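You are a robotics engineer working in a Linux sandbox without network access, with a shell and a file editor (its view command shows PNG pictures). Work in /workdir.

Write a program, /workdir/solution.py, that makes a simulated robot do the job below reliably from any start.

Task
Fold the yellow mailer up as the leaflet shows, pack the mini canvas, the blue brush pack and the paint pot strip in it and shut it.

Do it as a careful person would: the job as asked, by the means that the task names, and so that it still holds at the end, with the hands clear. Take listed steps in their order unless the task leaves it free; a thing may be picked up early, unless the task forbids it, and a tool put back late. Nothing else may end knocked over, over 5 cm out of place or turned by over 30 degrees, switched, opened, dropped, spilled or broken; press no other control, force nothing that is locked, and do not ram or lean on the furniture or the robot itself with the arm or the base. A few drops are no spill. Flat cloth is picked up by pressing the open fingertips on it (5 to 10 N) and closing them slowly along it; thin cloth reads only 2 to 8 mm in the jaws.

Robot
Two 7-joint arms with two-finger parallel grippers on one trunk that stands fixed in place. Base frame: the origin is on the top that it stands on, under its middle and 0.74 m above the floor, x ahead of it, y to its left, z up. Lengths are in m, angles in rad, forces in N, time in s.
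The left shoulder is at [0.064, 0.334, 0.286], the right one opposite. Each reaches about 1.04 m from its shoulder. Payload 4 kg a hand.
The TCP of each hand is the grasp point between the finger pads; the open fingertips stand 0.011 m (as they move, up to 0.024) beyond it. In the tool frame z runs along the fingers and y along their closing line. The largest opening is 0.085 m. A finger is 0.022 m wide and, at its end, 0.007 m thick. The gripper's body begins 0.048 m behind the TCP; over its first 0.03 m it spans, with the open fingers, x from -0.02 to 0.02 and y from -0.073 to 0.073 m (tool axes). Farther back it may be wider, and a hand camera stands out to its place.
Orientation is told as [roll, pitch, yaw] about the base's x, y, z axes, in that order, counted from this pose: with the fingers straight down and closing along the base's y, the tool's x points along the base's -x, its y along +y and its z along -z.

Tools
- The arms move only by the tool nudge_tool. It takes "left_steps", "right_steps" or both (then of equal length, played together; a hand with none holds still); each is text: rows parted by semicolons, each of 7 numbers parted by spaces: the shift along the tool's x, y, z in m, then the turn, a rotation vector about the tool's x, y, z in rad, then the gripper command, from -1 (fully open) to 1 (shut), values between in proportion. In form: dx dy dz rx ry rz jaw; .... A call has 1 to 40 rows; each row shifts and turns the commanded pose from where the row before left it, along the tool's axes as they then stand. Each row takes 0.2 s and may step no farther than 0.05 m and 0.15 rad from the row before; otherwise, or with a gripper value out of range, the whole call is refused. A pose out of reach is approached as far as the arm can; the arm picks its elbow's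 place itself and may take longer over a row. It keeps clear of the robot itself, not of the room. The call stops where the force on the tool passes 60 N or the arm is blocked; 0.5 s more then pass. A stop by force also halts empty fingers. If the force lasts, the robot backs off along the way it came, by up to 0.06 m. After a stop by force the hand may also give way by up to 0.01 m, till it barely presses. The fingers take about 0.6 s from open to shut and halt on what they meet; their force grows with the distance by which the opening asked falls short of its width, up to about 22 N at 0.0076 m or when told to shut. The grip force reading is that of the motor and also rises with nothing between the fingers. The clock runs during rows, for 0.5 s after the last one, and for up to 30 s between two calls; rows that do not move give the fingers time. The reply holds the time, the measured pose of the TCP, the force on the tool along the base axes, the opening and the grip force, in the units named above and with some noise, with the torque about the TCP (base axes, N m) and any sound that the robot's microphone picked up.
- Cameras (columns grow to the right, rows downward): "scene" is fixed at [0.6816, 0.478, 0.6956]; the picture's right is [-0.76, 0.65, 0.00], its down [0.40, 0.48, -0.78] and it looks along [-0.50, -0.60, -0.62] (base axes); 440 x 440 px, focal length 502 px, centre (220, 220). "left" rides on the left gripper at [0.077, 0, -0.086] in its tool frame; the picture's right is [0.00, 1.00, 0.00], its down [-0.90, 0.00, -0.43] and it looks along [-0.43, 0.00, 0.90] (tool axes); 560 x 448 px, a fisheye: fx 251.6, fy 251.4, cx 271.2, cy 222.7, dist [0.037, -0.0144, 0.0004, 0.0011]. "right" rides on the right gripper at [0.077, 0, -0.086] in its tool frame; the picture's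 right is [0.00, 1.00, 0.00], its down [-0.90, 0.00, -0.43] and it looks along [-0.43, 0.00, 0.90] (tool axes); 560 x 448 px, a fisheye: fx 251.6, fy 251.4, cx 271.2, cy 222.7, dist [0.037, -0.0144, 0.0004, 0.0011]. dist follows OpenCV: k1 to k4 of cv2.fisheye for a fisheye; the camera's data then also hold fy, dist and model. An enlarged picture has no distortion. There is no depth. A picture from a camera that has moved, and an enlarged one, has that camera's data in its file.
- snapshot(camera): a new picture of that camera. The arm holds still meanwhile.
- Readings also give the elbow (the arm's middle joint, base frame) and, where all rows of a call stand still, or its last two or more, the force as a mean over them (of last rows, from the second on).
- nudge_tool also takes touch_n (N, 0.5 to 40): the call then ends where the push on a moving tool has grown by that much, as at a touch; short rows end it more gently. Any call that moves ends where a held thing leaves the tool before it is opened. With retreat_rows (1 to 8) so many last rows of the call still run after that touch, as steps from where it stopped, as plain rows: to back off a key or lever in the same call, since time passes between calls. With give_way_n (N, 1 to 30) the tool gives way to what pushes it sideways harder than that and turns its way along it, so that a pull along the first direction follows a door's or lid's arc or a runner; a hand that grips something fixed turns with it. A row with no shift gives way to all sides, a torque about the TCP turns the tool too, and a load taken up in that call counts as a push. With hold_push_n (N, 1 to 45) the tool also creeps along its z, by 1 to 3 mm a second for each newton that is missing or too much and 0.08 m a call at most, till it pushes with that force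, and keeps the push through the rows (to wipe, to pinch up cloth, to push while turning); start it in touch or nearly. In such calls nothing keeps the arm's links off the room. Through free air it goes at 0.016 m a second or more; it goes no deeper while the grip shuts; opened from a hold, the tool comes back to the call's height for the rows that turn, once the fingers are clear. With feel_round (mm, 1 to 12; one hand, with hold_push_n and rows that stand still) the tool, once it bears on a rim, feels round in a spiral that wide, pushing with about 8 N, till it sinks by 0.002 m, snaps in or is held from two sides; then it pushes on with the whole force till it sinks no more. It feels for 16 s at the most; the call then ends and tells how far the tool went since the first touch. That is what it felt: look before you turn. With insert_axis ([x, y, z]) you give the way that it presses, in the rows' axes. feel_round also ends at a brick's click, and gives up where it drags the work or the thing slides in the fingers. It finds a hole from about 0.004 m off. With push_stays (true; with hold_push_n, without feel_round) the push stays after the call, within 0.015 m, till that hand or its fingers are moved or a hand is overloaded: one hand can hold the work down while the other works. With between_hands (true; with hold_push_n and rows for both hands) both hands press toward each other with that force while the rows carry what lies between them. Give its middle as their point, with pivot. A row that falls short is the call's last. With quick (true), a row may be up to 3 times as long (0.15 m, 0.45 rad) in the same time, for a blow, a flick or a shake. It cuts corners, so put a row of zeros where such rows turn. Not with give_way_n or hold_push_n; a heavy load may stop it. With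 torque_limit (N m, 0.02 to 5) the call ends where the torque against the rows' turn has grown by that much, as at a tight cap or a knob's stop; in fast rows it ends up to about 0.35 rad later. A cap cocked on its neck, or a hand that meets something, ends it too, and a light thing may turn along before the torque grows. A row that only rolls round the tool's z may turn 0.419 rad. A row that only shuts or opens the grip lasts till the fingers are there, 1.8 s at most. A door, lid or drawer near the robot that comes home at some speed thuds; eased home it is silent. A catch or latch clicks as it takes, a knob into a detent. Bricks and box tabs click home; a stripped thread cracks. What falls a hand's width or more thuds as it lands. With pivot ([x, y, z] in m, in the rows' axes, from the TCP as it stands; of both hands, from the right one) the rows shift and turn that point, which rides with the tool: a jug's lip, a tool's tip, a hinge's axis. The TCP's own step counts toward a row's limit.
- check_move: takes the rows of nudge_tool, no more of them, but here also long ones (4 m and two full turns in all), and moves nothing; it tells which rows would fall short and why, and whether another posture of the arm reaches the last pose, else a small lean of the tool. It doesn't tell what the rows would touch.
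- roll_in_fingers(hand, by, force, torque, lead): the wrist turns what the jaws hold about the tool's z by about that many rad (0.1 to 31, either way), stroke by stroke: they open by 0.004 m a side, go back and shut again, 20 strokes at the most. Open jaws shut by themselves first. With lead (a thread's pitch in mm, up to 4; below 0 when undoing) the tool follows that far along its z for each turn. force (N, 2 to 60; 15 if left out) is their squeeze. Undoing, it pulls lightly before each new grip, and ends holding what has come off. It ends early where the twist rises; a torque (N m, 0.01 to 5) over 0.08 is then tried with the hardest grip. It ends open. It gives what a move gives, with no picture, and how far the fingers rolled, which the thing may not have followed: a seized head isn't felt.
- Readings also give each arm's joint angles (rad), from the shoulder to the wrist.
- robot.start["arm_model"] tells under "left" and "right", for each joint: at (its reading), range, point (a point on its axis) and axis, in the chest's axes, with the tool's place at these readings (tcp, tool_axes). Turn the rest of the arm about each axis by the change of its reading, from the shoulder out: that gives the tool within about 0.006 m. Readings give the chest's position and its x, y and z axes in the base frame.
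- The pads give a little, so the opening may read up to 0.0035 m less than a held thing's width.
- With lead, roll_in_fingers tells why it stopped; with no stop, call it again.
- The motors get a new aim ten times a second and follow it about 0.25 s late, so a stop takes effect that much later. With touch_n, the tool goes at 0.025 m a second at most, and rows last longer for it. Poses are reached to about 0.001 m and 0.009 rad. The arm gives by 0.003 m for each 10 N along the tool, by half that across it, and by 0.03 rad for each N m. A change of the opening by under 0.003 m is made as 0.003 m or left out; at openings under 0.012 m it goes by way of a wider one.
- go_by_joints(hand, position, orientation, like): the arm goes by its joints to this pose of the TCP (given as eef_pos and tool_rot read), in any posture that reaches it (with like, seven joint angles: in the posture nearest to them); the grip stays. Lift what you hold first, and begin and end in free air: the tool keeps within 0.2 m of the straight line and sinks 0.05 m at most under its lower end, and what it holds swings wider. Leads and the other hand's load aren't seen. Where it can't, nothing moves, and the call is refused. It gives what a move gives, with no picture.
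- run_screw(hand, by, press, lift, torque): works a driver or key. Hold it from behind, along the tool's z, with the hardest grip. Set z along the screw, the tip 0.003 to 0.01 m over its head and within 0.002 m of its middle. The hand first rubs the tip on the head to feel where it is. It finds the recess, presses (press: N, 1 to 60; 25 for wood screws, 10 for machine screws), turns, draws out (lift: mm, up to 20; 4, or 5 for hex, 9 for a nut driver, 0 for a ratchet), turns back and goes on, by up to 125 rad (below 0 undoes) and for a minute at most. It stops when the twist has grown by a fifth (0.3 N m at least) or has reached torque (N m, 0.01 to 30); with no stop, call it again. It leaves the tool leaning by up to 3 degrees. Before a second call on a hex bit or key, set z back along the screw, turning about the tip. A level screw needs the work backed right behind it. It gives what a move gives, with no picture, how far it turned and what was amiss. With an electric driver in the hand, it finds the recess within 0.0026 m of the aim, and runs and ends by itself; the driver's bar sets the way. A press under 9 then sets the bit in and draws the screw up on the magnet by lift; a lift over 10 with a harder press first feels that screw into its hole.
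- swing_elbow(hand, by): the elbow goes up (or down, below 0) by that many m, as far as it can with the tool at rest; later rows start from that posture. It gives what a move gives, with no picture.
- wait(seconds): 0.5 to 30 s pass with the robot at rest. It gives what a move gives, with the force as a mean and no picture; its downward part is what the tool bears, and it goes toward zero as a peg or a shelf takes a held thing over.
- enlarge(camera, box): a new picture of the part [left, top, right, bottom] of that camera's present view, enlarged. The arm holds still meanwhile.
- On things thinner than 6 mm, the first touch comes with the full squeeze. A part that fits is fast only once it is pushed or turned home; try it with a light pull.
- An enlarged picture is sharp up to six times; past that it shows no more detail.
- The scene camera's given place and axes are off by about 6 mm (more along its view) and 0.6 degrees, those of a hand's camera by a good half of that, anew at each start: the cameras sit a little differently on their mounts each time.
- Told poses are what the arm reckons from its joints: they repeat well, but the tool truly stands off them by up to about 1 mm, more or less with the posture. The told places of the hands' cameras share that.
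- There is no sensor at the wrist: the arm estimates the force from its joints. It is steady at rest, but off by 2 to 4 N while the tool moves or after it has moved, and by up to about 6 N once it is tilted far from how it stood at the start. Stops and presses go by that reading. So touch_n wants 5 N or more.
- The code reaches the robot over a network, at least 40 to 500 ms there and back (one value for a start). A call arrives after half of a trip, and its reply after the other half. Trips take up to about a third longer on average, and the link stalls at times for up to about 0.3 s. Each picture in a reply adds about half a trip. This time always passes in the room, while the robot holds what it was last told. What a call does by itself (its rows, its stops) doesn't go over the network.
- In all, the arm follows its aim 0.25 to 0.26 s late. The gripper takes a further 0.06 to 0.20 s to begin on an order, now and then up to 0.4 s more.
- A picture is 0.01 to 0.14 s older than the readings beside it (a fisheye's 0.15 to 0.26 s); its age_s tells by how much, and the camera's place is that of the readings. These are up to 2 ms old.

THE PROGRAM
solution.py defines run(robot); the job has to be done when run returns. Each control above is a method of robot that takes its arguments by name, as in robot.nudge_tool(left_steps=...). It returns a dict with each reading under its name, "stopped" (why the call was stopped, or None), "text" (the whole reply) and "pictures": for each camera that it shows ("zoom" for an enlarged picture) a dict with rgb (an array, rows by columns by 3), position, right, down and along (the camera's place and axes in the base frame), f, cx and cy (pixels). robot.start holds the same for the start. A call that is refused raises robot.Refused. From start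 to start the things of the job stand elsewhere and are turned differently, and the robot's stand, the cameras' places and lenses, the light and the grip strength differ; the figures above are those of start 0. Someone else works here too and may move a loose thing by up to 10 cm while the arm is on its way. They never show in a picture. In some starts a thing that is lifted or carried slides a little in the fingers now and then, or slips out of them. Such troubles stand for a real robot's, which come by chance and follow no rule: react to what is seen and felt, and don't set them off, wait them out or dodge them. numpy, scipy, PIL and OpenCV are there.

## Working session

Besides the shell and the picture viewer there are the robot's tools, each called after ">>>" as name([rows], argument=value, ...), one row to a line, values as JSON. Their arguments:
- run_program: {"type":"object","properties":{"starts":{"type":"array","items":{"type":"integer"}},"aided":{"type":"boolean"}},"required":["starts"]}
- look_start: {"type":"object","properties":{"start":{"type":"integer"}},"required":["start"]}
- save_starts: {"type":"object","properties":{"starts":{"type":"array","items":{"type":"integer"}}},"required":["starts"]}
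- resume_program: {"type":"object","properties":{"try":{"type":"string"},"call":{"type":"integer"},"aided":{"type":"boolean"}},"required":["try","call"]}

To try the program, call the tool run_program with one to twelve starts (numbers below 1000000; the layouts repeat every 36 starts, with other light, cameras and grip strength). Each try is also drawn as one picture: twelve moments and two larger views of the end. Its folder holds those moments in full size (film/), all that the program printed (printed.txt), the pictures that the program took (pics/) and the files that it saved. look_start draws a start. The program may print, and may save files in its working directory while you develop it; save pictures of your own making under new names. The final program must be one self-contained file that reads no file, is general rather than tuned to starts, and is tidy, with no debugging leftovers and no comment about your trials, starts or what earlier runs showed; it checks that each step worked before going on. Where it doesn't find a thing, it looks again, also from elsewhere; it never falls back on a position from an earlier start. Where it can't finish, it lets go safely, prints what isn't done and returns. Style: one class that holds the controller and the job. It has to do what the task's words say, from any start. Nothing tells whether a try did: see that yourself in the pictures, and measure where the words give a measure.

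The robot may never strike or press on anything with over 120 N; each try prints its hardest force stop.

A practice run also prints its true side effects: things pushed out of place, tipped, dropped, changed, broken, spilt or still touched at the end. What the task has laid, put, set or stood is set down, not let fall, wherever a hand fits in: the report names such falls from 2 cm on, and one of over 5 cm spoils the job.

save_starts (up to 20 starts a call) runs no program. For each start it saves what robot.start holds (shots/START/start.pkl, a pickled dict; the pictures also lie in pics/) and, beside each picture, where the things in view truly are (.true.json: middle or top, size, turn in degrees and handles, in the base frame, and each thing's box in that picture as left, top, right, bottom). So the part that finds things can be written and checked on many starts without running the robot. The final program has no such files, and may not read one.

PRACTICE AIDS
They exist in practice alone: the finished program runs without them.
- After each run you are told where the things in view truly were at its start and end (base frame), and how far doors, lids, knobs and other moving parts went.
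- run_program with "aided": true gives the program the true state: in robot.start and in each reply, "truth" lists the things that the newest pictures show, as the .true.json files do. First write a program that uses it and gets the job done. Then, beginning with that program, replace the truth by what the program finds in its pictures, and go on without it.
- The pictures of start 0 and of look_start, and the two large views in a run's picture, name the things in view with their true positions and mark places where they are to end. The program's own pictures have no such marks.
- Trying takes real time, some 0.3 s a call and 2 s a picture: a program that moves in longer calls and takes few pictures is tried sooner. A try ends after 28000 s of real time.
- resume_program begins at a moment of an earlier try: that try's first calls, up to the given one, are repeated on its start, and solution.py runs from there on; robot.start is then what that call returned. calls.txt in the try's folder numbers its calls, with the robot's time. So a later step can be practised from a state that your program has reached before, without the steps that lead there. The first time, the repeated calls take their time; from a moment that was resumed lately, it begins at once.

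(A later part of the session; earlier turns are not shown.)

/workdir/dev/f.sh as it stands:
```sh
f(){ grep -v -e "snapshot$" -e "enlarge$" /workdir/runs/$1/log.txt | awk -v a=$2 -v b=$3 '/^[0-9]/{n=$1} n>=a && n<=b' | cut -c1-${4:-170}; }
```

>>> run_program(starts=[37,40,43,44,60,69,53,48], aided=true)

```text
start 37: the program ran to its end; ended at 880 s after 479 calls; force stops 0; side effects: none; picture: runs/047_start37/film.png
truly, at the start (base frame, m): yellow mailer middle [0.242, -0.121, 0.002], turned 80.0 degrees; mini canvas middle [0.17, 0.305, 0.008], turned -151.0 degrees; yellow mailer inside top [0.238, -0.121, 0.003], turned 80.0 degrees; blue brush pack middle [0.229, -0.551, 0.008], turned 88.0 degrees; paint pot strip middle [0.098, 0.169, 0.009], turned 122.0 degrees; yellow mailer right front ear middle [0.362, -0.011, 0.002], turned to -0.0 degrees (shut 90.0, open 0.0); yellow mailer right inner wall middle [0.279, 0.098, 0.002], turned to 0.0 degrees (shut 90.0, open 0.0); yellow mailer right wall top middle [0.272, 0.058, 0.002], turned to 0.0 degrees (shut 90.0, open 0.0); yellow mailer right outer wall middle [0.265, 0.018, 0.002], turned to -0.0 degrees (shut 90.0, open 0.0); yellow mailer front wall middle [0.342, -0.138, 0.002], turned to 0.0 degrees (shut 90.0, open 0.0); yellow mailer left front ear middle [0.319, -0.265, 0.002], turned to -0.0 degrees (shut 90.0, open 0.0); yellow mailer left inner wall middle [0.205, -0.34, 0.002], turned to 0.0 degrees (shut 90.0, open 0.0); yellow mailer right back ear middle [0.164, 0.023, 0.002], turned to 0.0 degrees (shut 90.0, open 0.0); yellow mailer left wall top middle [0.211, -0.301, 0.002], turned to 0.0 degrees (shut 90.0, open 0.0); yellow mailer left outer wall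 middle [0.218, -0.26, 0.002], turned to -0.0 degrees (shut 90.0, open 0.0); yellow mailer back wall middle [0.141, -0.104, 0.002], turned to -0.0 degrees (shut 90.0, open 0.0)
truly, at the end (base frame, m): yellow mailer middle [0.287, -0.242, 0.002], turned 92.0 degrees; yellow mailer left wall top middle [0.289, -0.343, 0.077], turned to 89.3 degrees (shut 90.0, open 0.0); yellow mailer right wall top middle [0.284, -0.142, 0.077], turned to 90.6 degrees (shut 90.0, open 0.0); yellow mailer left front ear middle [0.325, -0.342, 0.038], turned to 89.6 degrees (shut 90.0, open 0.0); yellow mailer left outer wall middle [0.29, -0.346, 0.039], turned to 89.6 degrees (shut 90.0, open 0.0); yellow mailer right outer wall middle [0.284, -0.139, 0.039], turned to 89.6 degrees (shut 90.0, open 0.0); yellow mailer left lid wing middle [0.288, -0.331, 0.046], turned to 97.3 degrees (shut 90.0, open 0.0); yellow mailer left inner wall middle [0.289, -0.339, 0.04], turned to 90.1 degrees (shut 90.0, open 0.0); yellow mailer right lid wing middle [0.283, -0.154, 0.046], turned to 96.1 degrees (shut 90.0, open 0.0); yellow mailer right inner wall middle [0.284, -0.146, 0.039], turned to 88.9 degrees (shut 90.0, open 0.0); yellow mailer lid middle [0.287, -0.242, 0.074], turned to 91.1 degrees (shut 90.0, open 0.0); yellow mailer front wall middle [0.351, -0.241, 0.039], turned to 89.3 degrees (shut 90.0, open 0.0); yellow mailer tuck flap middle [0.348, -0.241, 0.038], turned to 88.6 degrees (shut 90.0, open 0.0); yellow mailer back wall middle [0.223, -0.244, 0.039], turned to 91.0 degrees (shut 90.0, open 0.0)
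truly, parts that move: yellow mailer right front ear turns from 90 (shut) to 0 (open) degrees: -0 at the start, -27.9 to 156.4 on the way, 89.6 at the end; yellow mailer right inner wall turns from 90 (shut) to 0 (open) degrees: 0 at the start, 0 to 109 on the way, 88.9 at the end; yellow mailer right wall top turns from 90 (shut) to 0 (open) degrees: 0 at the start, 0 to 91 on the way, 90.6 at the end; yellow mailer right outer wall turns from 90 (shut) to 0 (open) degrees: -0 at the start, -0 to 90.5 on the way, 89.6 at the end; yellow mailer front wall turns from 90 (shut) to 0 (open) degrees: 0 at the start, 0 to 147.2 on the way, 89.3 at the end; yellow mailer left front ear turns from 90 (shut) to 0 (open) degrees: -0 at the start, -27.9 to 156.3 on the way, 89.6 at the end; yellow mailer left inner wall turns from 90 (shut) to 0 (open) degrees: 0 at the start, 0 to 109.7 on the way, 90.1 at the end; yellow mailer right back ear turns from 90 (shut) to 0 (open) degrees: 0 at the start, 0 to 164.1 on the way, 89.6 at the end

start 40: the program ran to its end; ended at 726 s after 359 calls; force stops 1, the hardest at 67 N; side effects: none; picture: runs/047_start40/film.png
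truly, at the start (base frame, m): yellow mailer middle [0.157, 0.109, 0.002], turned -95.0 degrees; mini canvas middle [0.431, -0.129, 0.008], turned -9.0 degrees; yellow mailer inside top [0.161, 0.108, 0.003], turned -95.0 degrees; blue brush pack middle [0.212, 0.65, 0.008], turned -137.0 degrees; paint pot strip middle [0.07, -0.23, 0.009], turned 178.0 degrees; yellow mailer tuck flap middle [0.453, 0.084, 0.002], turned to -0.0 degrees (shut 90.0, open 0.0); leaflet middle [0.5, 0.615, 0.133], turned -93.0 degrees; yellow mailer lid middle [0.358, 0.092, 0.002], turned to -0.0 degrees (shut 90.0, open 0.0); yellow mailer right lid wing middle [0.348, -0.028, 0.002], turned to 0.0 degrees (shut 90.0, open 0.0); yellow mailer left lid wing middle [0.368, 0.212, 0.002], turned to 0.0 degrees (shut 90.0, open 0.0); yellow mailer back wall middle [0.258, 0.1, 0.002], turned to -0.0 degrees (shut 90.0, open 0.0); yellow mailer right back ear middle [0.246, -0.028, 0.002], turned to 0.0 degrees (shut 90.0, open 0.0); yellow mailer left back ear middle [0.267, 0.229, 0.002], turned to 0.0 degrees (shut 90.0, open 0.0); yellow mailer right outer wall middle [0.145, -0.032, 0.002], turned to -0.0 degrees (shut 90.0, open 0.0); yellow mailer left outer wall middle [0.169, 0.249, 0.002], turned to -0.0 degrees (shut 90.0, open 0.0); yellow mailer right wall top middle [0.142, -0.072, 0.002], turned to 0.0 degrees (shut 90.0, open 0.0)
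truly, at the end (base frame, m): yellow mailer middle [0.383, -0.13, 0.029], turned 96.0 degrees; mini canvas middle [0.539, 0.276, 0.008], turned 0.0 degrees; yellow mailer inside top [0.379, -0.13, 0.028], turned 96.0 degrees; blue brush pack middle [0.212, 0.65, 0.008], turned -137.0 degrees; paint pot strip middle [0.386, 0.333, 0.009], turned 34.0 degrees; yellow mailer left inner wall middle [0.356, -0.274, 0.117], turned to 62.4 degrees (shut 90.0, open 0.0); yellow mailer right inner wall middle [0.329, 0.051, 0.105], turned to 8.7 degrees (shut 90.0, open 0.0); yellow mailer left front ear middle [0.414, -0.227, 0.084], turned to 90.2 degrees (shut 90.0, open 0.0); yellow mailer right front ear middle [0.394, -0.029, 0.084], turned to 90.0 degrees (shut 90.0, open 0.0); yellow mailer left wall top middle [0.373, -0.285, 0.084], turned to 1.1 degrees (shut 90.0, open 0.0); yellow mailer right wall top middle [0.344, 0.028, 0.077], turned to 1.8 degrees (shut 90.0, open 0.0); yellow mailer front wall middle [0.432, -0.125, 0.092], turned to 79.3 degrees (shut 90.0, open 0.0); yellow mailer left outer wall middle [0.384, -0.258, 0.055], turned to 50.6 degrees (shut 90.0, open 0.0); yellow mailer right outer wall middle [0.359, -0.001, 0.052], turned to 42.4 degrees (shut 90.0, open 0.0); yellow mailer right back ear middle [0.279, -0.038, 0.03], turned to 86.7 degrees (shut 90.0, open 0.0); yellow mailer left back ear middle [0.3, -0.241, 0.03], turned to 86.6 degrees (shut 90.0, open 0.0)
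truly, parts that move: yellow mailer tuck flap turns from 90 (shut) to 0 (open) degrees: -0 at the start, -0 to -0 on the way, 0 at the end; yellow mailer lid turns from 90 (shut) to 0 (open) degrees: -0 at the start, -0.4 to 0.5 on the way, -0.2 at the end; yellow mailer right lid wing turns from 90 (shut) to 0 (open) degrees: 0 at the start, 0 to 0.3 on the way, 0.2 at the end; yellow mailer left lid wing turns from 90 (shut) to 0 (open) degrees: 0 at the start, 0 to 0.4 on the way, 0.3 at the end; yellow mailer back wall turns from 90 (shut) to 0 (open) degrees: -0 at the start, -0.8 to 64.7 on the way, 60.5 at the end; yellow mailer right back ear turns from 90 (shut) to 0 (open) degrees: 0 at the start, 0 to 162.8 on the way, 86.7 at the end; yellow mailer left back ear turns from 90 (shut) to 0 (open) degrees: 0 at the start, 0 to 165.3 on the way, 86.6 at the end; yellow mailer right outer wall turns from 90 (shut) to 0 (open) degrees: -0 at the start, -0 to 91.5 on the way, 42.4 at the end

start 43: the program ran to its end; ended at 507 s after 257 calls; force stops 0; side effects: none; picture: runs/047_start43/film.png
truly, at the start (base frame, m): yellow mailer middle [0.265, -0.14, 0.002], turned 92.0 degrees; mini canvas middle [0.324, 0.194, 0.008], turned -138.0 degrees; yellow mailer inside top [0.261, -0.141, 0.003], turned 92.0 degrees; blue brush pack middle [0.186, -0.63, 0.008], turned 108.0 degrees; paint pot strip middle [0.041, 0.128, 0.009], turned -30.0 degrees; yellow mailer right front ear middle [0.362, -0.009, 0.002], turned to -0.0 degrees (shut 90.0, open 0.0); yellow mailer front wall middle [0.367, -0.137, 0.002], turned to 0.0 degrees (shut 90.0, open 0.0); yellow mailer right outer wall middle [0.261, 0.001, 0.002], turned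 to -0.0 degrees (shut 90.0, open 0.0); yellow mailer right wall top middle [0.26, 0.041, 0.002], turned to 0.0 degrees (shut 90.0, open 0.0); yellow mailer right inner wall middle [0.259, 0.082, 0.002], turned to 0.0 degrees (shut 90.0, open 0.0); yellow mailer right back ear middle [0.161, -0.015, 0.002], turned to 0.0 degrees (shut 90.0, open 0.0); yellow mailer left front ear middle [0.369, -0.266, 0.002], turned to -0.0 degrees (shut 90.0, open 0.0); yellow mailer back wall middle [0.164, -0.143, 0.002], turned to -0.0 degrees (shut 90.0, open 0.0); yellow mailer left inner wall middle [0.272, -0.362, 0.002], turned to 0.0 degrees (shut 90.0, open 0.0); yellow mailer left wall top middle [0.271, -0.322, 0.002], turned to 0.0 degrees (shut 90.0, open 0.0); yellow mailer left outer wall middle [0.269, -0.281, 0.002], turned to -0.0 degrees (shut 90.0, open 0.0)
truly, at the end (base frame, m): yellow mailer middle [0.383, -0.149, 0.031], turned 87.0 degrees; mini canvas middle [0.263, 0.215, 0.008], turned -90.0 degrees; yellow mailer inside top [0.379, -0.149, 0.03], turned 87.0 degrees; blue brush pack middle [0.186, -0.63, 0.008], turned 108.0 degrees; paint pot strip middle [0.041, 0.128, 0.009], turned -30.0 degrees; yellow mailer right inner wall middle [0.351, 0.034, 0.109], turned to 14.1 degrees (shut 90.0, open 0.0); yellow mailer front wall middle [0.427, -0.151, 0.095], turned to 82.8 degrees (shut 90.0, open 0.0); yellow mailer right front ear middle [0.404, -0.05, 0.084], turned to 89.4 degrees (shut 90.0, open 0.0); yellow mailer right wall top middle [0.365, 0.012, 0.079], turned to 1.2 degrees (shut 90.0, open 0.0); yellow mailer left front ear middle [0.395, -0.25, 0.084], turned to 89.9 degrees (shut 90.0, open 0.0); yellow mailer right outer wall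 middle [0.377, -0.018, 0.054], turned to 43.6 degrees (shut 90.0, open 0.0); yellow mailer left inner wall middle [0.334, -0.326, 0.111], turned to 15.5 degrees (shut 90.0, open 0.0); yellow mailer left wall top middle [0.35, -0.307, 0.08], turned to 2.2 degrees (shut 90.0, open 0.0); yellow mailer left outer wall middle [0.365, -0.279, 0.054], turned to 44.1 degrees (shut 90.0, open 0.0); yellow mailer right back ear middle [0.295, -0.044, 0.031], turned to 88.3 degrees (shut 90.0, open 0.0); yellow mailer left back ear middle [0.285, -0.245, 0.031], turned to 89.1 degrees (shut 90.0, open 0.0)
truly, parts that move: yellow mailer right front ear turns from 90 (shut) to 0 (open) degrees: -0 at the start, -27.9 to 155.9 on the way, 89.4 at the end; yellow mailer front wall turns from 90 (shut) to 0 (open) degrees: 0 at the start, -0.1 to 147 on the way, 82.8 at the end; yellow mailer right outer wall turns from 90 (shut) to 0 (open) degrees: -0 at the start, -0 to 89.2 on the way, 43.6 at the end; yellow mailer right wall top turns from 90 (shut) to 0 (open) degrees: 0 at the start, 0 to 14.5 on the way, 1.2 at the end; yellow mailer right inner wall turns from 90 (shut) to 0 (open) degrees: 0 at the start, 0 to 20.6 on the way, 14.1 at the end; yellow mailer right back ear turns from 90 (shut) to 0 (open) degrees: 0 at the start, 0 to 164.6 on the way, 88.3 at the end; yellow mailer left front ear turns from 90 (shut) to 0 (open) degrees: -0 at the start, -27.9 to 156.7 on the way, 89.9 at the end; yellow mailer back wall turns from 90 (shut) to 0 (open) degrees: -0 at the start, -0 to 76 on the way, 27.5 at the end

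start 44: the program ran to its end; ended at 861 s after 376 calls; force stops 0; side effects: none; picture: runs/047_start44/film.png
truly, at the start (base frame, m): yellow mailer middle [0.345, -0.197, 0.002], turned 94.0 degrees; mini canvas middle [0.012, 0.147, 0.008], turned 63.0 degrees; yellow mailer inside top [0.341, -0.198, 0.003], turned 94.0 degrees; blue brush pack middle [0.234, -0.572, 0.008], turned 86.0 degrees; paint pot strip middle [0.278, 0.128, 0.009], turned -149.0 degrees; yellow mailer right front ear middle [0.436, -0.062, 0.002], turned to -0.0 degrees (shut 90.0, open 0.0); yellow mailer left inner wall middle [0.361, -0.419, 0.002], turned to 0.0 degrees (shut 90.0, open 0.0); yellow mailer left wall top middle [0.358, -0.379, 0.002], turned to 0.0 degrees (shut 90.0, open 0.0); yellow mailer front wall middle [0.446, -0.19, 0.002], turned to 0.0 degrees (shut 90.0, open 0.0); yellow mailer right wall top middle [0.332, -0.016, 0.002], turned to 0.0 degrees (shut 90.0, open 0.0); yellow mailer right outer wall middle [0.335, -0.057, 0.002], turned to -0.0 degrees (shut 90.0, open 0.0); yellow mailer right inner wall middle [0.329, 0.024, 0.002], turned to 0.0 degrees (shut 90.0, open 0.0); yellow mailer left outer wall middle [0.355, -0.338, 0.002], turned to -0.0 degrees (shut 90.0, open 0.0); yellow mailer left front ear middle [0.454, -0.319, 0.002], turned to -0.0 degrees (shut 90.0, open 0.0); yellow mailer left back ear middle [0.254, -0.333, 0.002], turned to 0.0 degrees (shut 90.0, open 0.0); yellow mailer right back ear middle [0.236, -0.076, 0.002], turned to 0.0 degrees (shut 90.0, open 0.0)
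truly, at the end (base frame, m): yellow mailer middle [0.3, -0.236, 0.002], turned 90.0 degrees; mini canvas middle [0.301, -0.235, 0.011], turned 0.0 degrees; yellow mailer inside top [0.296, -0.236, 0.003], turned 90.0 degrees; blue brush pack middle [0.304, -0.363, 0.061], turned -90.0 degrees; paint pot strip middle [0.198, 0.156, 0.009], turned -89.0 degrees; yellow mailer left lid wing middle [0.235, -0.357, 0.139], turned to 0.3 degrees (shut 90.0, open 0.0); yellow mailer left wall top middle [0.301, -0.337, 0.077], turned to 89.2 degrees (shut 90.0, open 0.0); yellow mailer tuck flap middle [0.233, -0.237, 0.235], turned to -0.0 degrees (shut 90.0, open 0.0); yellow mailer left outer wall middle [0.301, -0.34, 0.039], turned to 89.6 degrees (shut 90.0, open 0.0); yellow mailer left inner wall middle [0.301, -0.333, 0.04], turned to 90.2 degrees (shut 90.0, open 0.0); yellow mailer left back ear middle [0.265, -0.337, 0.038], turned to 89.6 degrees (shut 90.0, open 0.0); yellow mailer lid middle [0.234, -0.237, 0.139], turned to 0.0 degrees (shut 90.0, open 0.0); canvas ledge middle [0.256, 0.685, 0.011], turned 0.0 degrees; yellow mailer front wall middle [0.364, -0.236, 0.039], turned to 89.4 degrees (shut 90.0, open 0.0); easel head rail middle [0.256, 0.76, 0.007], turned -180.0 degrees; yellow mailer back wall middle [0.236, -0.237, 0.039], turned to 89.4 degrees (shut 90.0, open 0.0)
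truly, parts that move: yellow mailer right front ear turns from 90 (shut) to 0 (open) degrees: -0 at the start, -26.5 to 156.4 on the way, 89.6 at the end; yellow mailer left inner wall turns from 90 (shut) to 0 (open) degrees: 0 at the start, 0 to 124.2 on the way, 90.2 at the end; yellow mailer left wall top turns from 90 (shut) to 0 (open) degrees: 0 at the start, 0 to 91.4 on the way, 89.2 at the end; yellow mailer front wall turns from 90 (shut) to 0 (open) degrees: 0 at the start, 0 to 146.2 on the way, 89.4 at the end; yellow mailer right wall top turns from 90 (shut) to 0 (open) degrees: 0 at the start, 0 to 90.9 on the way, 90.8 at the end; yellow mailer right outer wall turns from 90 (shut) to 0 (open) degrees: -0 at the start, -0 to 90.3 on the way, 89.6 at the end; yellow mailer right inner wall turns from 90 (shut) to 0 (open) degrees: 0 at the start, 0 to 109.8 on the way, 88.7 at the end; yellow mailer left outer wall turns from 90 (shut) to 0 (open) degrees: -0 at the start, -0 to 90.4 on the way, 89.6 at the end

start 60: the program ran to its end; ended at 909 s after 516 calls; force stops 0; side effects: none; picture: runs/047_start60/film.png
truly, at the start (base frame, m): yellow mailer middle [0.192, -0.088, 0.002], turned 67.0 degrees; mini canvas middle [-0.003, 0.204, 0.008], turned -159.0 degrees; yellow mailer inside top [0.188, -0.086, 0.003], turned 67.0 degrees; blue brush pack middle [0.301, -0.429, 0.008], turned -155.0 degrees; paint pot strip middle [0.248, 0.214, 0.009], turned 128.0 degrees; yellow mailer right front ear middle [0.335, -0.008, 0.002], turned to -0.0 degrees (shut 90.0, open 0.0); yellow mailer right inner wall middle [0.279, 0.117, 0.002], turned to 0.0 degrees (shut 90.0, open 0.0); yellow mailer right wall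 top middle [0.263, 0.08, 0.002], turned to 0.0 degrees (shut 90.0, open 0.0); yellow mailer right outer wall middle [0.247, 0.042, 0.002], turned to -0.0 degrees (shut 90.0, open 0.0); yellow mailer front wall middle [0.285, -0.127, 0.002], turned to 0.0 degrees (shut 90.0, open 0.0); yellow mailer left front ear middle [0.234, -0.246, 0.002], turned to -0.0 degrees (shut 90.0, open 0.0); yellow mailer right back ear middle [0.15, 0.07, 0.002], turned to 0.0 degrees (shut 90.0, open 0.0); yellow mailer back wall middle [0.099, -0.048, 0.002], turned to -0.0 degrees (shut 90.0, open 0.0); yellow mailer left wall top middle [0.121, -0.255, 0.002], turned to 0.0 degrees (shut 90.0, open 0.0); yellow mailer left inner wall middle [0.105, -0.292, 0.002], turned to 0.0 degrees (shut 90.0, open 0.0); yellow mailer left outer wall middle [0.137, -0.218, 0.002], turned to -0.0 degrees (shut 90.0, open 0.0)
truly, at the end (base frame, m): yellow mailer right wall top middle [0.296, -0.142, 0.076], turned to 91.3 degrees (shut 90.0, open 0.0); yellow mailer left wall top middle [0.303, -0.342, 0.077], turned to 87.7 degrees (shut 90.0, open 0.0); yellow mailer right outer wall middle [0.296, -0.138, 0.039], turned to 89.6 degrees (shut 90.0, open 0.0); yellow mailer left outer wall middle [0.304, -0.345, 0.039], turned to 89.6 degrees (shut 90.0, open 0.0); yellow mailer right lid wing middle [0.296, -0.153, 0.046], turned to 96.8 degrees (shut 90.0, open 0.0); yellow mailer right inner wall middle [0.296, -0.145, 0.039], turned to 88.1 degrees (shut 90.0, open 0.0); yellow mailer left inner wall middle [0.303, -0.338, 0.04], turned to 91.7 degrees (shut 90.0, open 0.0); yellow mailer left lid wing middle [0.302, -0.33, 0.046], turned to 97.6 degrees (shut 90.0, open 0.0); yellow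 mailer lid middle [0.3, -0.242, 0.074], turned to 91.1 degrees (shut 90.0, open 0.0); yellow mailer front wall middle [0.364, -0.239, 0.039], turned to 89.3 degrees (shut 90.0, open 0.0); yellow mailer back wall middle [0.237, -0.244, 0.039], turned to 91.0 degrees (shut 90.0, open 0.0)
truly, parts that move: yellow mailer right front ear turns from 90 (shut) to 0 (open) degrees: -0 at the start, -27.6 to 155.9 on the way, 89.6 at the end; yellow mailer right inner wall turns from 90 (shut) to 0 (open) degrees: 0 at the start, 0 to 109 on the way, 88.1 at the end; yellow mailer right wall top turns from 90 (shut) to 0 (open) degrees: 0 at the start, 0 to 91.9 on the way, 91.3 at the end; yellow mailer right outer wall turns from 90 (shut) to 0 (open) degrees: -0 at the start, -0 to 90.3 on the way, 89.6 at the end; yellow mailer front wall turns from 90 (shut) to 0 (open) degrees: 0 at the start, 0 to 146.5 on the way, 89.3 at the end; yellow mailer left front ear turns from 90 (shut) to 0 (open) degrees: -0 at the start, -27.6 to 156.3 on the way, 89.6 at the end; yellow mailer right back ear turns from 90 (shut) to 0 (open) degrees: 0 at the start, 0 to 163.3 on the way, 89.6 at the end; yellow mailer back wall turns from 90 (shut) to 0 (open) degrees: -0 at the start, -0 to 91 on the way, 91 at the end

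start 69: the program ran to its end; ended at 1038 s after 510 calls; force stops 0; side effects: none; picture: runs/047_start69/film.png
truly, at the start (base frame, m): yellow mailer middle [0.163, -0.17, 0.002], turned -88.0 degrees; mini canvas middle [0.348, -0.404, 0.008], turned 148.0 degrees; yellow mailer inside top [0.167, -0.169, 0.003], turned -88.0 degrees; blue brush pack middle [0.215, 0.231, 0.008], turned 123.0 degrees; paint pot strip middle [0.07, -0.551, 0.009], turned -44.0 degrees; yellow mailer left lid wing middle [0.361, -0.043, 0.002], turned to 0.0 degrees (shut 90.0, open 0.0); yellow mailer left back ear middle [0.259, -0.037, 0.002], turned to 0.0 degrees (shut 90.0, open 0.0); yellow mailer lid middle [0.365, -0.163, 0.002], turned to -0.0 degrees (shut 90.0, open 0.0); yellow mailer tuck flap middle [0.461, -0.16, 0.002], turned to -0.0 degrees (shut 90.0, open 0.0); yellow mailer back wall middle [0.265, -0.166, 0.002], turned to -0.0 degrees (shut 90.0, open 0.0); yellow mailer left outer wall middle [0.159, -0.029, 0.002], turned to -0.0 degrees (shut 90.0, open 0.0); yellow mailer left wall top middle [0.157, 0.012, 0.002], turned to 0.0 degrees (shut 90.0, open 0.0); yellow mailer left inner wall middle [0.156, 0.052, 0.002], turned to 0.0 degrees (shut 90.0, open 0.0); leaflet middle [0.435, 0.295, 0.133], turned -86.0 degrees; yellow mailer right lid wing middle [0.369, -0.283, 0.002], turned to 0.0 degrees (shut 90.0, open 0.0); yellow mailer right back ear middle [0.268, -0.295, 0.002], turned to 0.0 degrees (shut 90.0, open 0.0)
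truly, at the end (base frame, m): yellow mailer left wall top middle [0.301, -0.341, 0.077], turned to 88.3 degrees (shut 90.0, open 0.0); yellow mailer right wall top middle [0.298, -0.141, 0.077], turned to 90.6 degrees (shut 90.0, open 0.0); leaflet middle [0.435, 0.295, 0.133], turned -86.0 degrees; yellow mailer left outer wall middle [0.301, -0.345, 0.039], turned to 89.6 degrees (shut 90.0, open 0.0); yellow mailer right outer wall middle [0.298, -0.138, 0.039], turned to 89.6 degrees (shut 90.0, open 0.0); yellow mailer left inner wall middle [0.301, -0.338, 0.04], turned to 91.2 degrees (shut 90.0, open 0.0); yellow mailer left lid wing middle [0.299, -0.329, 0.046], turned to 98.8 degrees (shut 90.0, open 0.0); yellow mailer right inner wall middle [0.298, -0.145, 0.039], turned to 88.9 degrees (shut 90.0, open 0.0); yellow mailer right lid wing middle [0.297, -0.154, 0.046], turned to 99.2 degrees (shut 90.0, open 0.0); yellow mailer lid middle [0.299, -0.241, 0.074], turned to 91.2 degrees (shut 90.0, open 0.0); yellow mailer front wall middle [0.364, -0.24, 0.039], turned to 89.4 degrees (shut 90.0, open 0.0); yellow mailer tuck flap middle [0.361, -0.24, 0.038], turned to 88.4 degrees (shut 90.0, open 0.0); yellow mailer back wall middle [0.236, -0.242, 0.039], turned to 90.9 degrees (shut 90.0, open 0.0)
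truly, parts that move: yellow mailer left lid wing turns from 90 (shut) to 0 (open) degrees: 0 at the start, 0 to 171 on the way, 98.8 at the end; yellow mailer left back ear turns from 90 (shut) to 0 (open) degrees: 0 at the start, 0 to 165.4 on the way, 89.6 at the end; yellow mailer lid turns from 90 (shut) to 0 (open) degrees: -0 at the start, -54.8 to 91.2 on the way, 91.2 at the end; yellow mailer tuck flap turns from 90 (shut) to 0 (open) degrees: -0 at the start, -0.3 to 111.5 on the way, 88.4 at the end; yellow mailer back wall turns from 90 (shut) to 0 (open) degrees: -0 at the start, -0.3 to 90.9 on the way, 90.9 at the end; yellow mailer left outer wall turns from 90 (shut) to 0 (open) degrees: -0 at the start, -0 to 90.4 on the way, 89.6 at the end; yellow mailer left wall top turns from 90 (shut) to 0 (open) degrees: 0 at the start, 0 to 91.3 on the way, 88.3 at the end; yellow mailer left inner wall turns from 90 (shut) to 0 (open) degrees: 0 at the start, 0 to 122.8 on the way, 91.2 at the end

start 53: the program ran to its end; ended at 826 s after 368 calls; force stops 0; side effects: none; picture: runs/047_start53/film.png
truly, at the start (base frame, m): yellow mailer middle [0.233, 0.075, 0.002], turned -102.0 degrees; mini canvas middle [0.311, -0.285, 0.008], turned -124.0 degrees; yellow mailer inside top [0.237, 0.075, 0.003], turned -102.0 degrees; blue brush pack middle [0.171, 0.428, 0.008], turned -88.0 degrees; paint pot strip middle [0.04, -0.167, 0.009], turned -41.0 degrees; yellow mailer right lid wing middle [0.406, -0.083, 0.002], turned to 0.0 degrees (shut 90.0, open 0.0); leaflet middle [0.5, 0.453, 0.133], turned -92.0 degrees; yellow mailer left lid wing middle [0.455, 0.153, 0.002], turned to 0.0 degrees (shut 90.0, open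 0.0); yellow mailer lid middle [0.43, 0.035, 0.002], turned to -0.0 degrees (shut 90.0, open 0.0); yellow mailer tuck flap middle [0.525, 0.016, 0.002], turned to -0.0 degrees (shut 90.0, open 0.0); yellow mailer right back ear middle [0.305, -0.071, 0.002], turned to 0.0 degrees (shut 90.0, open 0.0); yellow mailer left back ear middle [0.357, 0.181, 0.002], turned to 0.0 degrees (shut 90.0, open 0.0); yellow mailer back wall middle [0.333, 0.055, 0.002], turned to -0.0 degrees (shut 90.0, open 0.0); yellow mailer left inner wall middle [0.278, 0.293, 0.002], turned to 0.0 degrees (shut 90.0, open 0.0); yellow mailer left wall top middle [0.269, 0.253, 0.002], turned to 0.0 degrees (shut 90.0, open 0.0); yellow mailer left outer wall middle [0.261, 0.213, 0.002], turned to -0.0 degrees (shut 90.0, open 0.0)
truly, at the end (base frame, m): yellow mailer middle [0.349, -0.209, 0.044], turned 83.0 degrees; mini canvas middle [0.522, -0.483, 0.008], turned 45.0 degrees; yellow mailer inside top [0.345, -0.209, 0.042], turned 83.0 degrees; blue brush pack middle [0.171, 0.428, 0.008], turned -88.0 degrees; paint pot strip middle [0.3, 0.477, 0.009], turned 90.0 degrees; yellow mailer front wall middle [0.376, -0.212, 0.117], turned to 84.0 degrees (shut 90.0, open 0.0); yellow mailer left front ear middle [0.341, -0.309, 0.099], turned to 89.6 degrees (shut 90.0, open 0.0); yellow mailer left inner wall middle [0.281, -0.32, 0.106], turned to 64.5 degrees (shut 90.0, open 0.0); yellow mailer right front ear middle [0.365, -0.11, 0.099], turned to 88.8 degrees (shut 90.0, open 0.0); yellow mailer right inner wall middle [0.318, -0.017, 0.106], turned to 18.9 degrees (shut 90.0, open 0.0); yellow mailer left wall top middle [0.291, -0.354, 0.09], turned to 35.9 degrees (shut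 90.0, open 0.0); yellow mailer right wall top middle [0.337, -0.042, 0.081], turned to 1.1 degrees (shut 90.0, open 0.0); yellow mailer left outer wall middle [0.315, -0.333, 0.066], turned to 50.7 degrees (shut 90.0, open 0.0); yellow mailer right outer wall middle [0.35, -0.075, 0.061], turned to 38.5 degrees (shut 90.0, open 0.0); yellow mailer left back ear middle [0.254, -0.301, 0.031], turned to 84.9 degrees (shut 90.0, open 0.0); yellow mailer right back ear middle [0.278, -0.097, 0.031], turned to 85.4 degrees (shut 90.0, open 0.0)
truly, parts that move: yellow mailer right lid wing turns from 90 (shut) to 0 (open) degrees: 0 at the start, 0 to 0.2 on the way, 0.2 at the end; yellow mailer left lid wing turns from 90 (shut) to 0 (open) degrees: 0 at the start, 0 to 0.3 on the way, 0.2 at the end; yellow mailer lid turns from 90 (shut) to 0 (open) degrees: -0 at the start, -0.8 to 0.3 on the way, -0.8 at the end; yellow mailer tuck flap turns from 90 (shut) to 0 (open) degrees: -0 at the start, -0 to 0.1 on the way, 0 at the end; yellow mailer right back ear turns from 90 (shut) to 0 (open) degrees: 0 at the start, 0 to 164.3 on the way, 85.4 at the end; yellow mailer left back ear turns from 90 (shut) to 0 (open) degrees: 0 at the start, 0 to 165.5 on the way, 84.9 at the end; yellow mailer back wall turns from 90 (shut) to 0 (open) degrees: -0 at the start, -0.4 to 87.2 on the way, 82.5 at the end; yellow mailer left inner wall turns from 90 (shut) to 0 (open) degrees: 0 at the start, 0 to 114.8 on the way, 64.5 at the end

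start 48: the program ran to its end; ended at 900 s after 485 calls; force stops 0; side effects: none; picture: runs/047_start48/film.png
truly, at the start (base frame, m): yellow mailer middle [0.16, -0.142, 0.002], turned 64.0 degrees; mini canvas middle [0.262, 0.252, 0.008], turned 4.0 degrees; yellow mailer inside top [0.157, -0.14, 0.003], turned 64.0 degrees; blue brush pack middle [0.138, -0.543, 0.008], turned -34.0 degrees; paint pot strip middle [0.171, 0.253, 0.009], turned -93.0 degrees; yellow mailer right front ear middle [0.307, -0.07, 0.002], turned to -0.0 degrees (shut 90.0, open 0.0); yellow mailer left front ear middle [0.194, -0.301, 0.002], turned to -0.0 degrees (shut 90.0, open 0.0); yellow mailer right inner wall middle [0.258, 0.058, 0.002], turned to 0.0 degrees (shut 90.0, open 0.0)
truly, at the end (base frame, m): yellow mailer middle [0.288, -0.24, 0.002], turned 90.0 degrees; yellow mailer right wall top middle [0.288, -0.14, 0.077], turned to 89.5 degrees (shut 90.0, open 0.0); yellow mailer left wall top middle [0.288, -0.34, 0.076], turned to 91.4 degrees (shut 90.0, open 0.0); yellow mailer right front ear middle [0.324, -0.14, 0.038], turned to 89.6 degrees (shut 90.0, open 0.0); yellow mailer right outer wall middle [0.288, -0.136, 0.039], turned to 89.6 degrees (shut 90.0, open 0.0); yellow mailer left outer wall middle [0.288, -0.343, 0.039], turned to 89.6 degrees (shut 90.0, open 0.0); yellow mailer right lid wing middle [0.287, -0.151, 0.046], turned to 96.6 degrees (shut 90.0, open 0.0); yellow mailer right inner wall middle [0.288, -0.143, 0.04], turned to 89.9 degrees (shut 90.0, open 0.0); yellow mailer left lid wing middle [0.287, -0.328, 0.046], turned to 97.3 degrees (shut 90.0, open 0.0); yellow mailer left inner wall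 middle [0.288, -0.336, 0.039], turned to 88.1 degrees (shut 90.0, open 0.0); yellow mailer lid middle [0.288, -0.24, 0.074], turned to 91.2 degrees (shut 90.0, open 0.0); yellow mailer front wall middle [0.353, -0.24, 0.039], turned to 89.4 degrees (shut 90.0, open 0.0); yellow mailer tuck flap middle [0.35, -0.24, 0.038], turned to 88.5 degrees (shut 90.0, open 0.0); yellow mailer back wall middle [0.225, -0.24, 0.039], turned to 90.9 degrees (shut 90.0, open 0.0)
truly, parts that move: yellow mailer right front ear turns from 90 (shut) to 0 (open) degrees: -0 at the start, -27.9 to 154.9 on the way, 89.6 at the end; yellow mailer left front ear turns from 90 (shut) to 0 (open) degrees: -0 at the start, -27.9 to 156.1 on the way, 89.6 at the end; yellow mailer right inner wall turns from 90 (shut) to 0 (open) degrees: 0 at the start, 0 to 107.9 on the way, 89.9 at the end; yellow mailer right wall top turns from 90 (shut) to 0 (open) degrees: 0 at the start, -0.1 to 90.1 on the way, 89.5 at the end; yellow mailer right outer wall turns from 90 (shut) to 0 (open) degrees: -0 at the start, -0 to 90.3 on the way, 89.6 at the end; yellow mailer right back ear turns from 90 (shut) to 0 (open) degrees: 0 at the start, 0 to 162.2 on the way, 89.6 at the end; yellow mailer front wall turns from 90 (shut) to 0 (open) degrees: 0 at the start, 0 to 147 on the way, 89.4 at the end; yellow mailer back wall turns from 90 (shut) to 0 (open) degrees: -0 at the start, -0 to 90.9 on the way, 90.9 at the end
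```

```bash
cd /workdir; awk 'NR%4==0{print $1,$2,$9}' /tmp/load.txt | head -12; bash dev/s.sh 047 12 | grep -v -e DONE -e "Not done" -e raise_elbow -e CHOSE
```

```text
23:40:24 0.84 1267
23:48:24 0.23 1265
23:56:24 0.27 1050
00:04:24 0.02 366
== /workdir/runs/047_start37
479 real 1515
== /workdir/runs/047_start40
284 539 overbend<fold_front_ear L tip[143 -70 47] e[84 -15 -3] F[0 -2 1] w4.0 STOP stopped in row 2 (left hand): the held thing left the tool; the commanded pose is now t
325 FIT measure<measure<raise_back_wall 107 [-0.2  0.1 -0.1] bw 100/65 riw 12/9
325 MEASURE back 100 true 64.7 [2731, 33982, 30530, 25206, 19773, 14277, 7904, 1110, 693, 239, 76, 0, 1847, 4089]
332 FIT approach<roll_side<lock_side 179 [-0.2  0.6 -0.5] bw 100/54
352 FIT approach<roll_side<lock_side 221 [-0.7 -0.2 -0. ] bw 101/62 rbe 90/86 lbe 86/91 low 50/90 lwt 3/9 liw 17/62
354 717 roll_side<lock_side R tip[-75 -1 64] e[29 -1 27] F[-3 2 12] w76.5 STOP stopped in row 32 (right hand): the force on the tool passed its limit at 67 N (the reading
354 RuntimeError: the right hand was stopped in row 32 (right hand): the force on the tool passed its limit at 67 N (the readings are from after the stop); the commanded 
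357 722 let_go<let_go R tip[-75 -1 63] e[0 0 78] F[-1 2 8] w74.8 STOP stopped in row 2 (right hand): the force on the tool changed by as much as was asked; the commanded 
359 real 1248
== /workdir/runs/047_start43
228 FIT measure<measure<fold_tray 238 [3.7 1.3 0.9] rwt 5/1 lbe 85/89 liw 11/16
248 FIT measure<measure<raise_back_wall 42 [-1.5 11.1  4.3] rbe 87/91 row 48/44 riw 9/14 liw 11/16
252 FIT measure<measure<raise_back_wall 8 [-14.1   4.8   1.2] bw 89/76 row 49/44 riw 9/14 liw 11/16
252 RuntimeError: the mailer is not in sight
257 real 890
== /workdir/runs/047_start44
332 742 put_in<pack R tip[-10 -2 91] e[-10 0 0] F[0 2 0] w0.0 STOP stopped in row 8 (right hand): the held thing left the tool; the commanded pose is now the measured one
356 FIND blue brush pack 0.99 [ 308. -330.  267.] [ 5. 33. -3.]
374 RuntimeError: the blue brush pack was not found
376 real 1390
== /workdir/runs/047_start48
485 real 1556
== /workdir/runs/047_start53
223 503 overbend<fold_front_ear R tip[-143 -60 48] e[-84 -9 0] F[1 -3 0] w3.2 STOP stopped in row 4 (right hand): the held thing left the tool; the commanded pose is now 
276 613 overbend<fold_front_ear L tip[144 -69 48] e[85 -14 -1] F[1 -2 0] w3.2 STOP stopped in row 3 (left hand): the held thing left the tool; the commanded pose is now t
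319 FIT measure<measure<raise_back_wall 192 [ 1.1  1.5 -0. ] bw 77/63 rbe 86/91 riw 15/19 liw 7/11
319 MEASURE back 77 true 63.1 [301, 41775, 37901, 32212, 25099, 17480, 9328, 36, 97, 0, 542, 1939, 4777, 8069]
323 FIT measure<measure<raise_back_wall 229 [3.  1.3 0.1] rbe 86/91 riw 16/19
350 FIT approach<roll_side<lock_side 418 [ 1.9 -0.6  0.2] fw 79/83 riw 15/19 low 51/90 lwt 4/61 liw 10/91
364 RuntimeError: the tabs of a side wall did not click home
368 real 1330
== /workdir/runs/047_start60
516 real 1606
== /workdir/runs/047_start69
510 real 1751
```

```bash
cd /workdir; . dev/f.sh; f 047_start40 314 338 175; echo; f 047_start43 237 253 175; echo; f 047_start53 308 345 175
```

```text
314 594 approach<hold_floor R tip[-25 -7 8] e[0 1 0] F[1 1 0] w55.2
315 596 press<hold_floor R tip[-24 -7 2] e[1 1 -7] F[-2 6 29] w58.8 box(386, -145, 90, 0)
316 599 approach<raise_back_wall L tip[101 116 177] e[1 0 0] F[1 -1 0] w40.4
FIT approach<raise_back_wall<fold_tray 280 [ 0.8 -0.  -0.2] 
320 602 approach<raise_back_wall L tip[100 117 47] e[0 1 -1] F[1 -1 1] w40.4
321 604 raise_back_wall<fold_tray L tip[100 116 46] e[0 0 -1] F[2 -2 0] w2.7 rbe=91
322 612 raise_back_wall<fold_tray L tip[99 34 65] e[-1 2 4] F[5 4 6] w3.6 bw=65 box(388, -144, 89, 0)
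FIT measure<measure<raise_back_wall 107 [-0.1 -0.  -0. ] bw 57/65
FIT measure<measure<raise_back_wall 107 [-0.2  0.1 -0.1] bw 100/65 riw 12/9
MEASURE back 100 true 64.7 [2731, 33982, 30530, 25206, 19773, 14277, 7904, 1110, 693, 239, 76, 0, 1847, 4089]
326 615 rise<fold_tray R tip[-28 -3 45] e[-3 2 -175] F[0 1 0] w55.2 STOP stopped in row 2 (right hand): the held thing left the tool; the commanded pose is now the measured on
327 616 rise<fold_tray R tip[-24 -6 220] e[0 0 0] F[2 -1 1] w55.5 bw=60 box(396, -151, 88, 0)
328 618 fold_tray<fold L tip[97 46 68] e[-2 -3 9] F[2 -3 6] w2.7 bw=54 box(391, -150, 89, 0)
329 622 approach<roll_side R tip[-270 1 233] e[0 1 1] F[-1 -1 -1] w83.6
FIT approach<roll_side<lock_side 179 [-0.2  0.6 -0.5] bw 100/54
333 625 approach<roll_side R tip[-269 0 58] e[0 0 -1] F[1 1 5] w83.6 box(390, -150, 89, 0)
334 633 roll_side<lock_side R tip[-95 -2 47] e[10 -2 12] F[15 5 27] w72.4 liw=86 lwt=3 low=86 rbe=78 lbe=87 box(390, -163, 89, 0)
335 633 grip<roll_side R tip[-95 -2 46] e[10 -2 11] F[16 3 25] w72.4
336 640 grip<roll_side R tip[-92 -1 50] e[13 -1 15] F[2 0 5] w73.6 liw=84 lwt=6 rbe=84 box(387, -157, 88, 0)
337 641 lock_side<fold_tray R tip[-88 -2 42] e[11 -2 24] F[16 9 56] w72.1 liw=91 lwt=1
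338 643 press<lock_side R tip[-93 0 44] e[7 0 25] F[9 2 16] w72.4 lwt=4 box(387, -159, 88, 0)

237 469 approach<hold_floor R tip[-25 -9 8] e[0 -1 0] F[0 1 1] w55.1
238 472 press<hold_floor R tip[-24 -9 2] e[1 -1 -6] F[0 7 28] w57.1
239 474 approach<raise_back_wall L tip[101 117 177] e[1 1 0] F[0 -1 0] w39.4
FIT approach<raise_back_wall<fold_tray 165 [-0.1 -1.4  0. ] riw 9/14 liw 11/16
243 478 approach<raise_back_wall L tip[99 115 48] e[-1 -1 0] F[-1 0 -1] w39.4
244 480 raise_back_wall<fold_tray L tip[99 115 47] e[0 -1 0] F[2 -3 -2] w2.7
245 488 raise_back_wall<fold_tray L tip[102 36 68] e[2 3 7] F[10 5 11] w3.7 row=44 bw=56 low=44 box(391, -149, 87, 0)
FIT measure<measure<raise_back_wall 42 [-1.5 11.1  4.3] rbe 87/91 row 48/44 riw 9/14 liw 11/16
MEASURE back 56 true 55.7 [0, 31767, 27798, 22875, 17156, 10092, 1177, 2963, 11125, 17099, 18919, 19036, 19365, 20572]
249 492 raise_back_wall<fold_tray L tip[103 8 56] e[3 -4 11] F[11 -3 16] w3.7 bw=76
FIT measure<measure<raise_back_wall 8 [-14.1   4.8   1.2] bw 89/76 row 49/44 riw 9/14 liw 11/16
FAILED elf.raise_back_wall()
    ~~~~~~~~~~~~~~~~~~~~^^
  File "/workdir/dev/job.py", line 711, in raise_back_wall
    if self.measure('back', expected) > 82:
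       ~~~~~~~~~~~~^^^^^^^^^^^^^^^^^^
  File "/workdir/dev/harness.py", line 104, in measure
    s.costs=[]; a=super().measure(name,expected); s.log('MEASURE',name,round(a),'true',s.T.get(NAME[name],{}).get('now'),[int(c-min(s.costs)) for c in s.costs]); return a
                  ~~~~~~~~~~~~~~~^^^^^^^^^^^^^^^
  File "/workdir/dev/job.py", line 527, in measure
    pictures = self.locate(loose=False)
  File "/workdir/dev/job.py", line 517, in locate
    raise RuntimeError('the mailer is not in sight')
RuntimeError: the mailer is not in sight

253 496 grip<let_go L tip[116 19 55] e[1 0 -1] F[0 -1 -1] w24.1 rbe=88 bw=25

308 685 approach<hold_floor R tip[-25 -7 9] e[0 1 0] F[0 0 0] w55.3
309 688 press<hold_floor R tip[-24 -8 2] e[1 0 -7] F[-1 4 28] w57.6
310 691 approach<raise_back_wall L tip[101 116 177] e[1 0 0] F[0 0 1] w40.5
312 691 approach<raise_back_wall snapshot box(380, -198, 90, 0)
FIT approach<raise_back_wall<fold_tray 303 [-0.3  0.9 -0.6] 
314 696 approach<raise_back_wall L tip[101 116 47] e[1 0 -1] F[0 0 1] w40.5
315 697 raise_back_wall<fold_tray L tip[100 115 47] e[0 0 -1] F[-2 0 1] w3.2
316 705 raise_back_wall<fold_tray L tip[101 34 65] e[1 2 4] F[5 5 6] w3.2 bw=63 box(384, -198, 88, 0)
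FIT measure<measure<raise_back_wall 278 [1.4 1.6 0.1] bw 58/63 rbe 86/91 riw 16/19 liw 8/11
FIT measure<measure<raise_back_wall 192 [ 1.1  1.5 -0. ] bw 77/63 rbe 86/91 riw 15/19 liw 7/11
MEASURE back 77 true 63.1 [301, 41775, 37901, 32212, 25099, 17480, 9328, 36, 97, 0, 542, 1939, 4777, 8069]
320 711 raise_back_wall<fold_tray L tip[99 13 49] e[-1 2 4] F[1 2 5] w3.2 bw=87
FIT measure<measure<raise_back_wall 229 [3.  1.3 0.1] rbe 86/91 riw 16/19
MEASURE back 89 true 87.2 [0, 41944, 40066, 35372, 28734, 21087, 13141, 3316, 3207, 2800, 48, 1680, 1728, 1552]
324 716 rise<fold_tray R tip[-30 -4 34] e[-3 1 -186] F[0 1 0] w55.3 STOP stopped in row 2 (right hand): the held thing left the tool; the commanded pose is now the measured on
325 718 rise<fold_tray R tip[-28 -5 220] e[-1 1 0] F[0 -2 -1] w55.3 box(387, -201, 86, 1)
326 719 fold_tray<fold L tip[97 21 51] e[0 -4 8] F[1 0 1] w3.2 bw=86 box(371, -201, 85, 0)
327 723 approach<roll_side R tip[-269 0 232] e[0 0 0] F[0 -2 2] w83.2
FIT approach<roll_side<lock_side 382 [0.7 0.  0.1] riw 15/19
331 728 approach<roll_side R tip[-269 1 58] e[0 1 -1] F[-1 -1 2] w83.2
332 737 roll_side<lock_side R tip[-103 2 25] e[2 2 -2] F[3 0 0] w9.1 liw=111 low=90 lwt=69 lbe=90 lfe=90 rbe=86 row=39 box(371, -203, 85, 0)
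333 738 grip<roll_side R tip[-103 2 25] e[2 2 -2] F[3 0 0] w9.1
334 740 grip<roll_side R tip[-104 1 26] e[1 1 -1] F[2 0 1] w16.7 liw=109 box(371, -203, 85, 1)
335 741 lock_side<fold_tray R tip[-100 1 9] e[1 0 -1] F[0 0 2] w16.7 liw=107 box(370, -202, 84, 0)
336 745 press<lock_side R tip[-100 0 7] e[0 0 -3] F[-2 0 17] w16.3 box(370, -202, 85, 0)
337 748 lock_side<fold_tray R tip[-100 0 7] e[0 0 9] F[-2 1 16] w16.0 liw=109
338 750 press<lock_side R tip[-100 0 6] e[0 0 9] F[-3 1 28] w16.0
339 753 lock_side<fold_tray R tip[-100 -1 6] e[0 -1 13] F[-2 0 24] w16.0
340 756 press<lock_side R tip[-100 -1 6] e[0 -1 12] F[-2 1 30] w16.0
341 759 lock_side<fold_tray R tip[-100 -1 6] e[0 -1 15] F[-1 3 28] w16.0
342 762 press<lock_side R tip[-99 -1 6] e[0 -1 15] F[-2 2 30] w16.0
343 765 lock_side<fold_tray R tip[-100 -1 6] e[0 -1 15] F[-2 2 30] w16.0
344 768 grip<lock_side R tip[-100 -1 16] e[0 -1 17] F[-1 -1 2] w70.9 liw=91 lwt=61
345 770 rise<approach R tip[-99 0 228] e[1 0 4] F[-1 -1 0] w70.9 box(369, -203, 84, 0)
```

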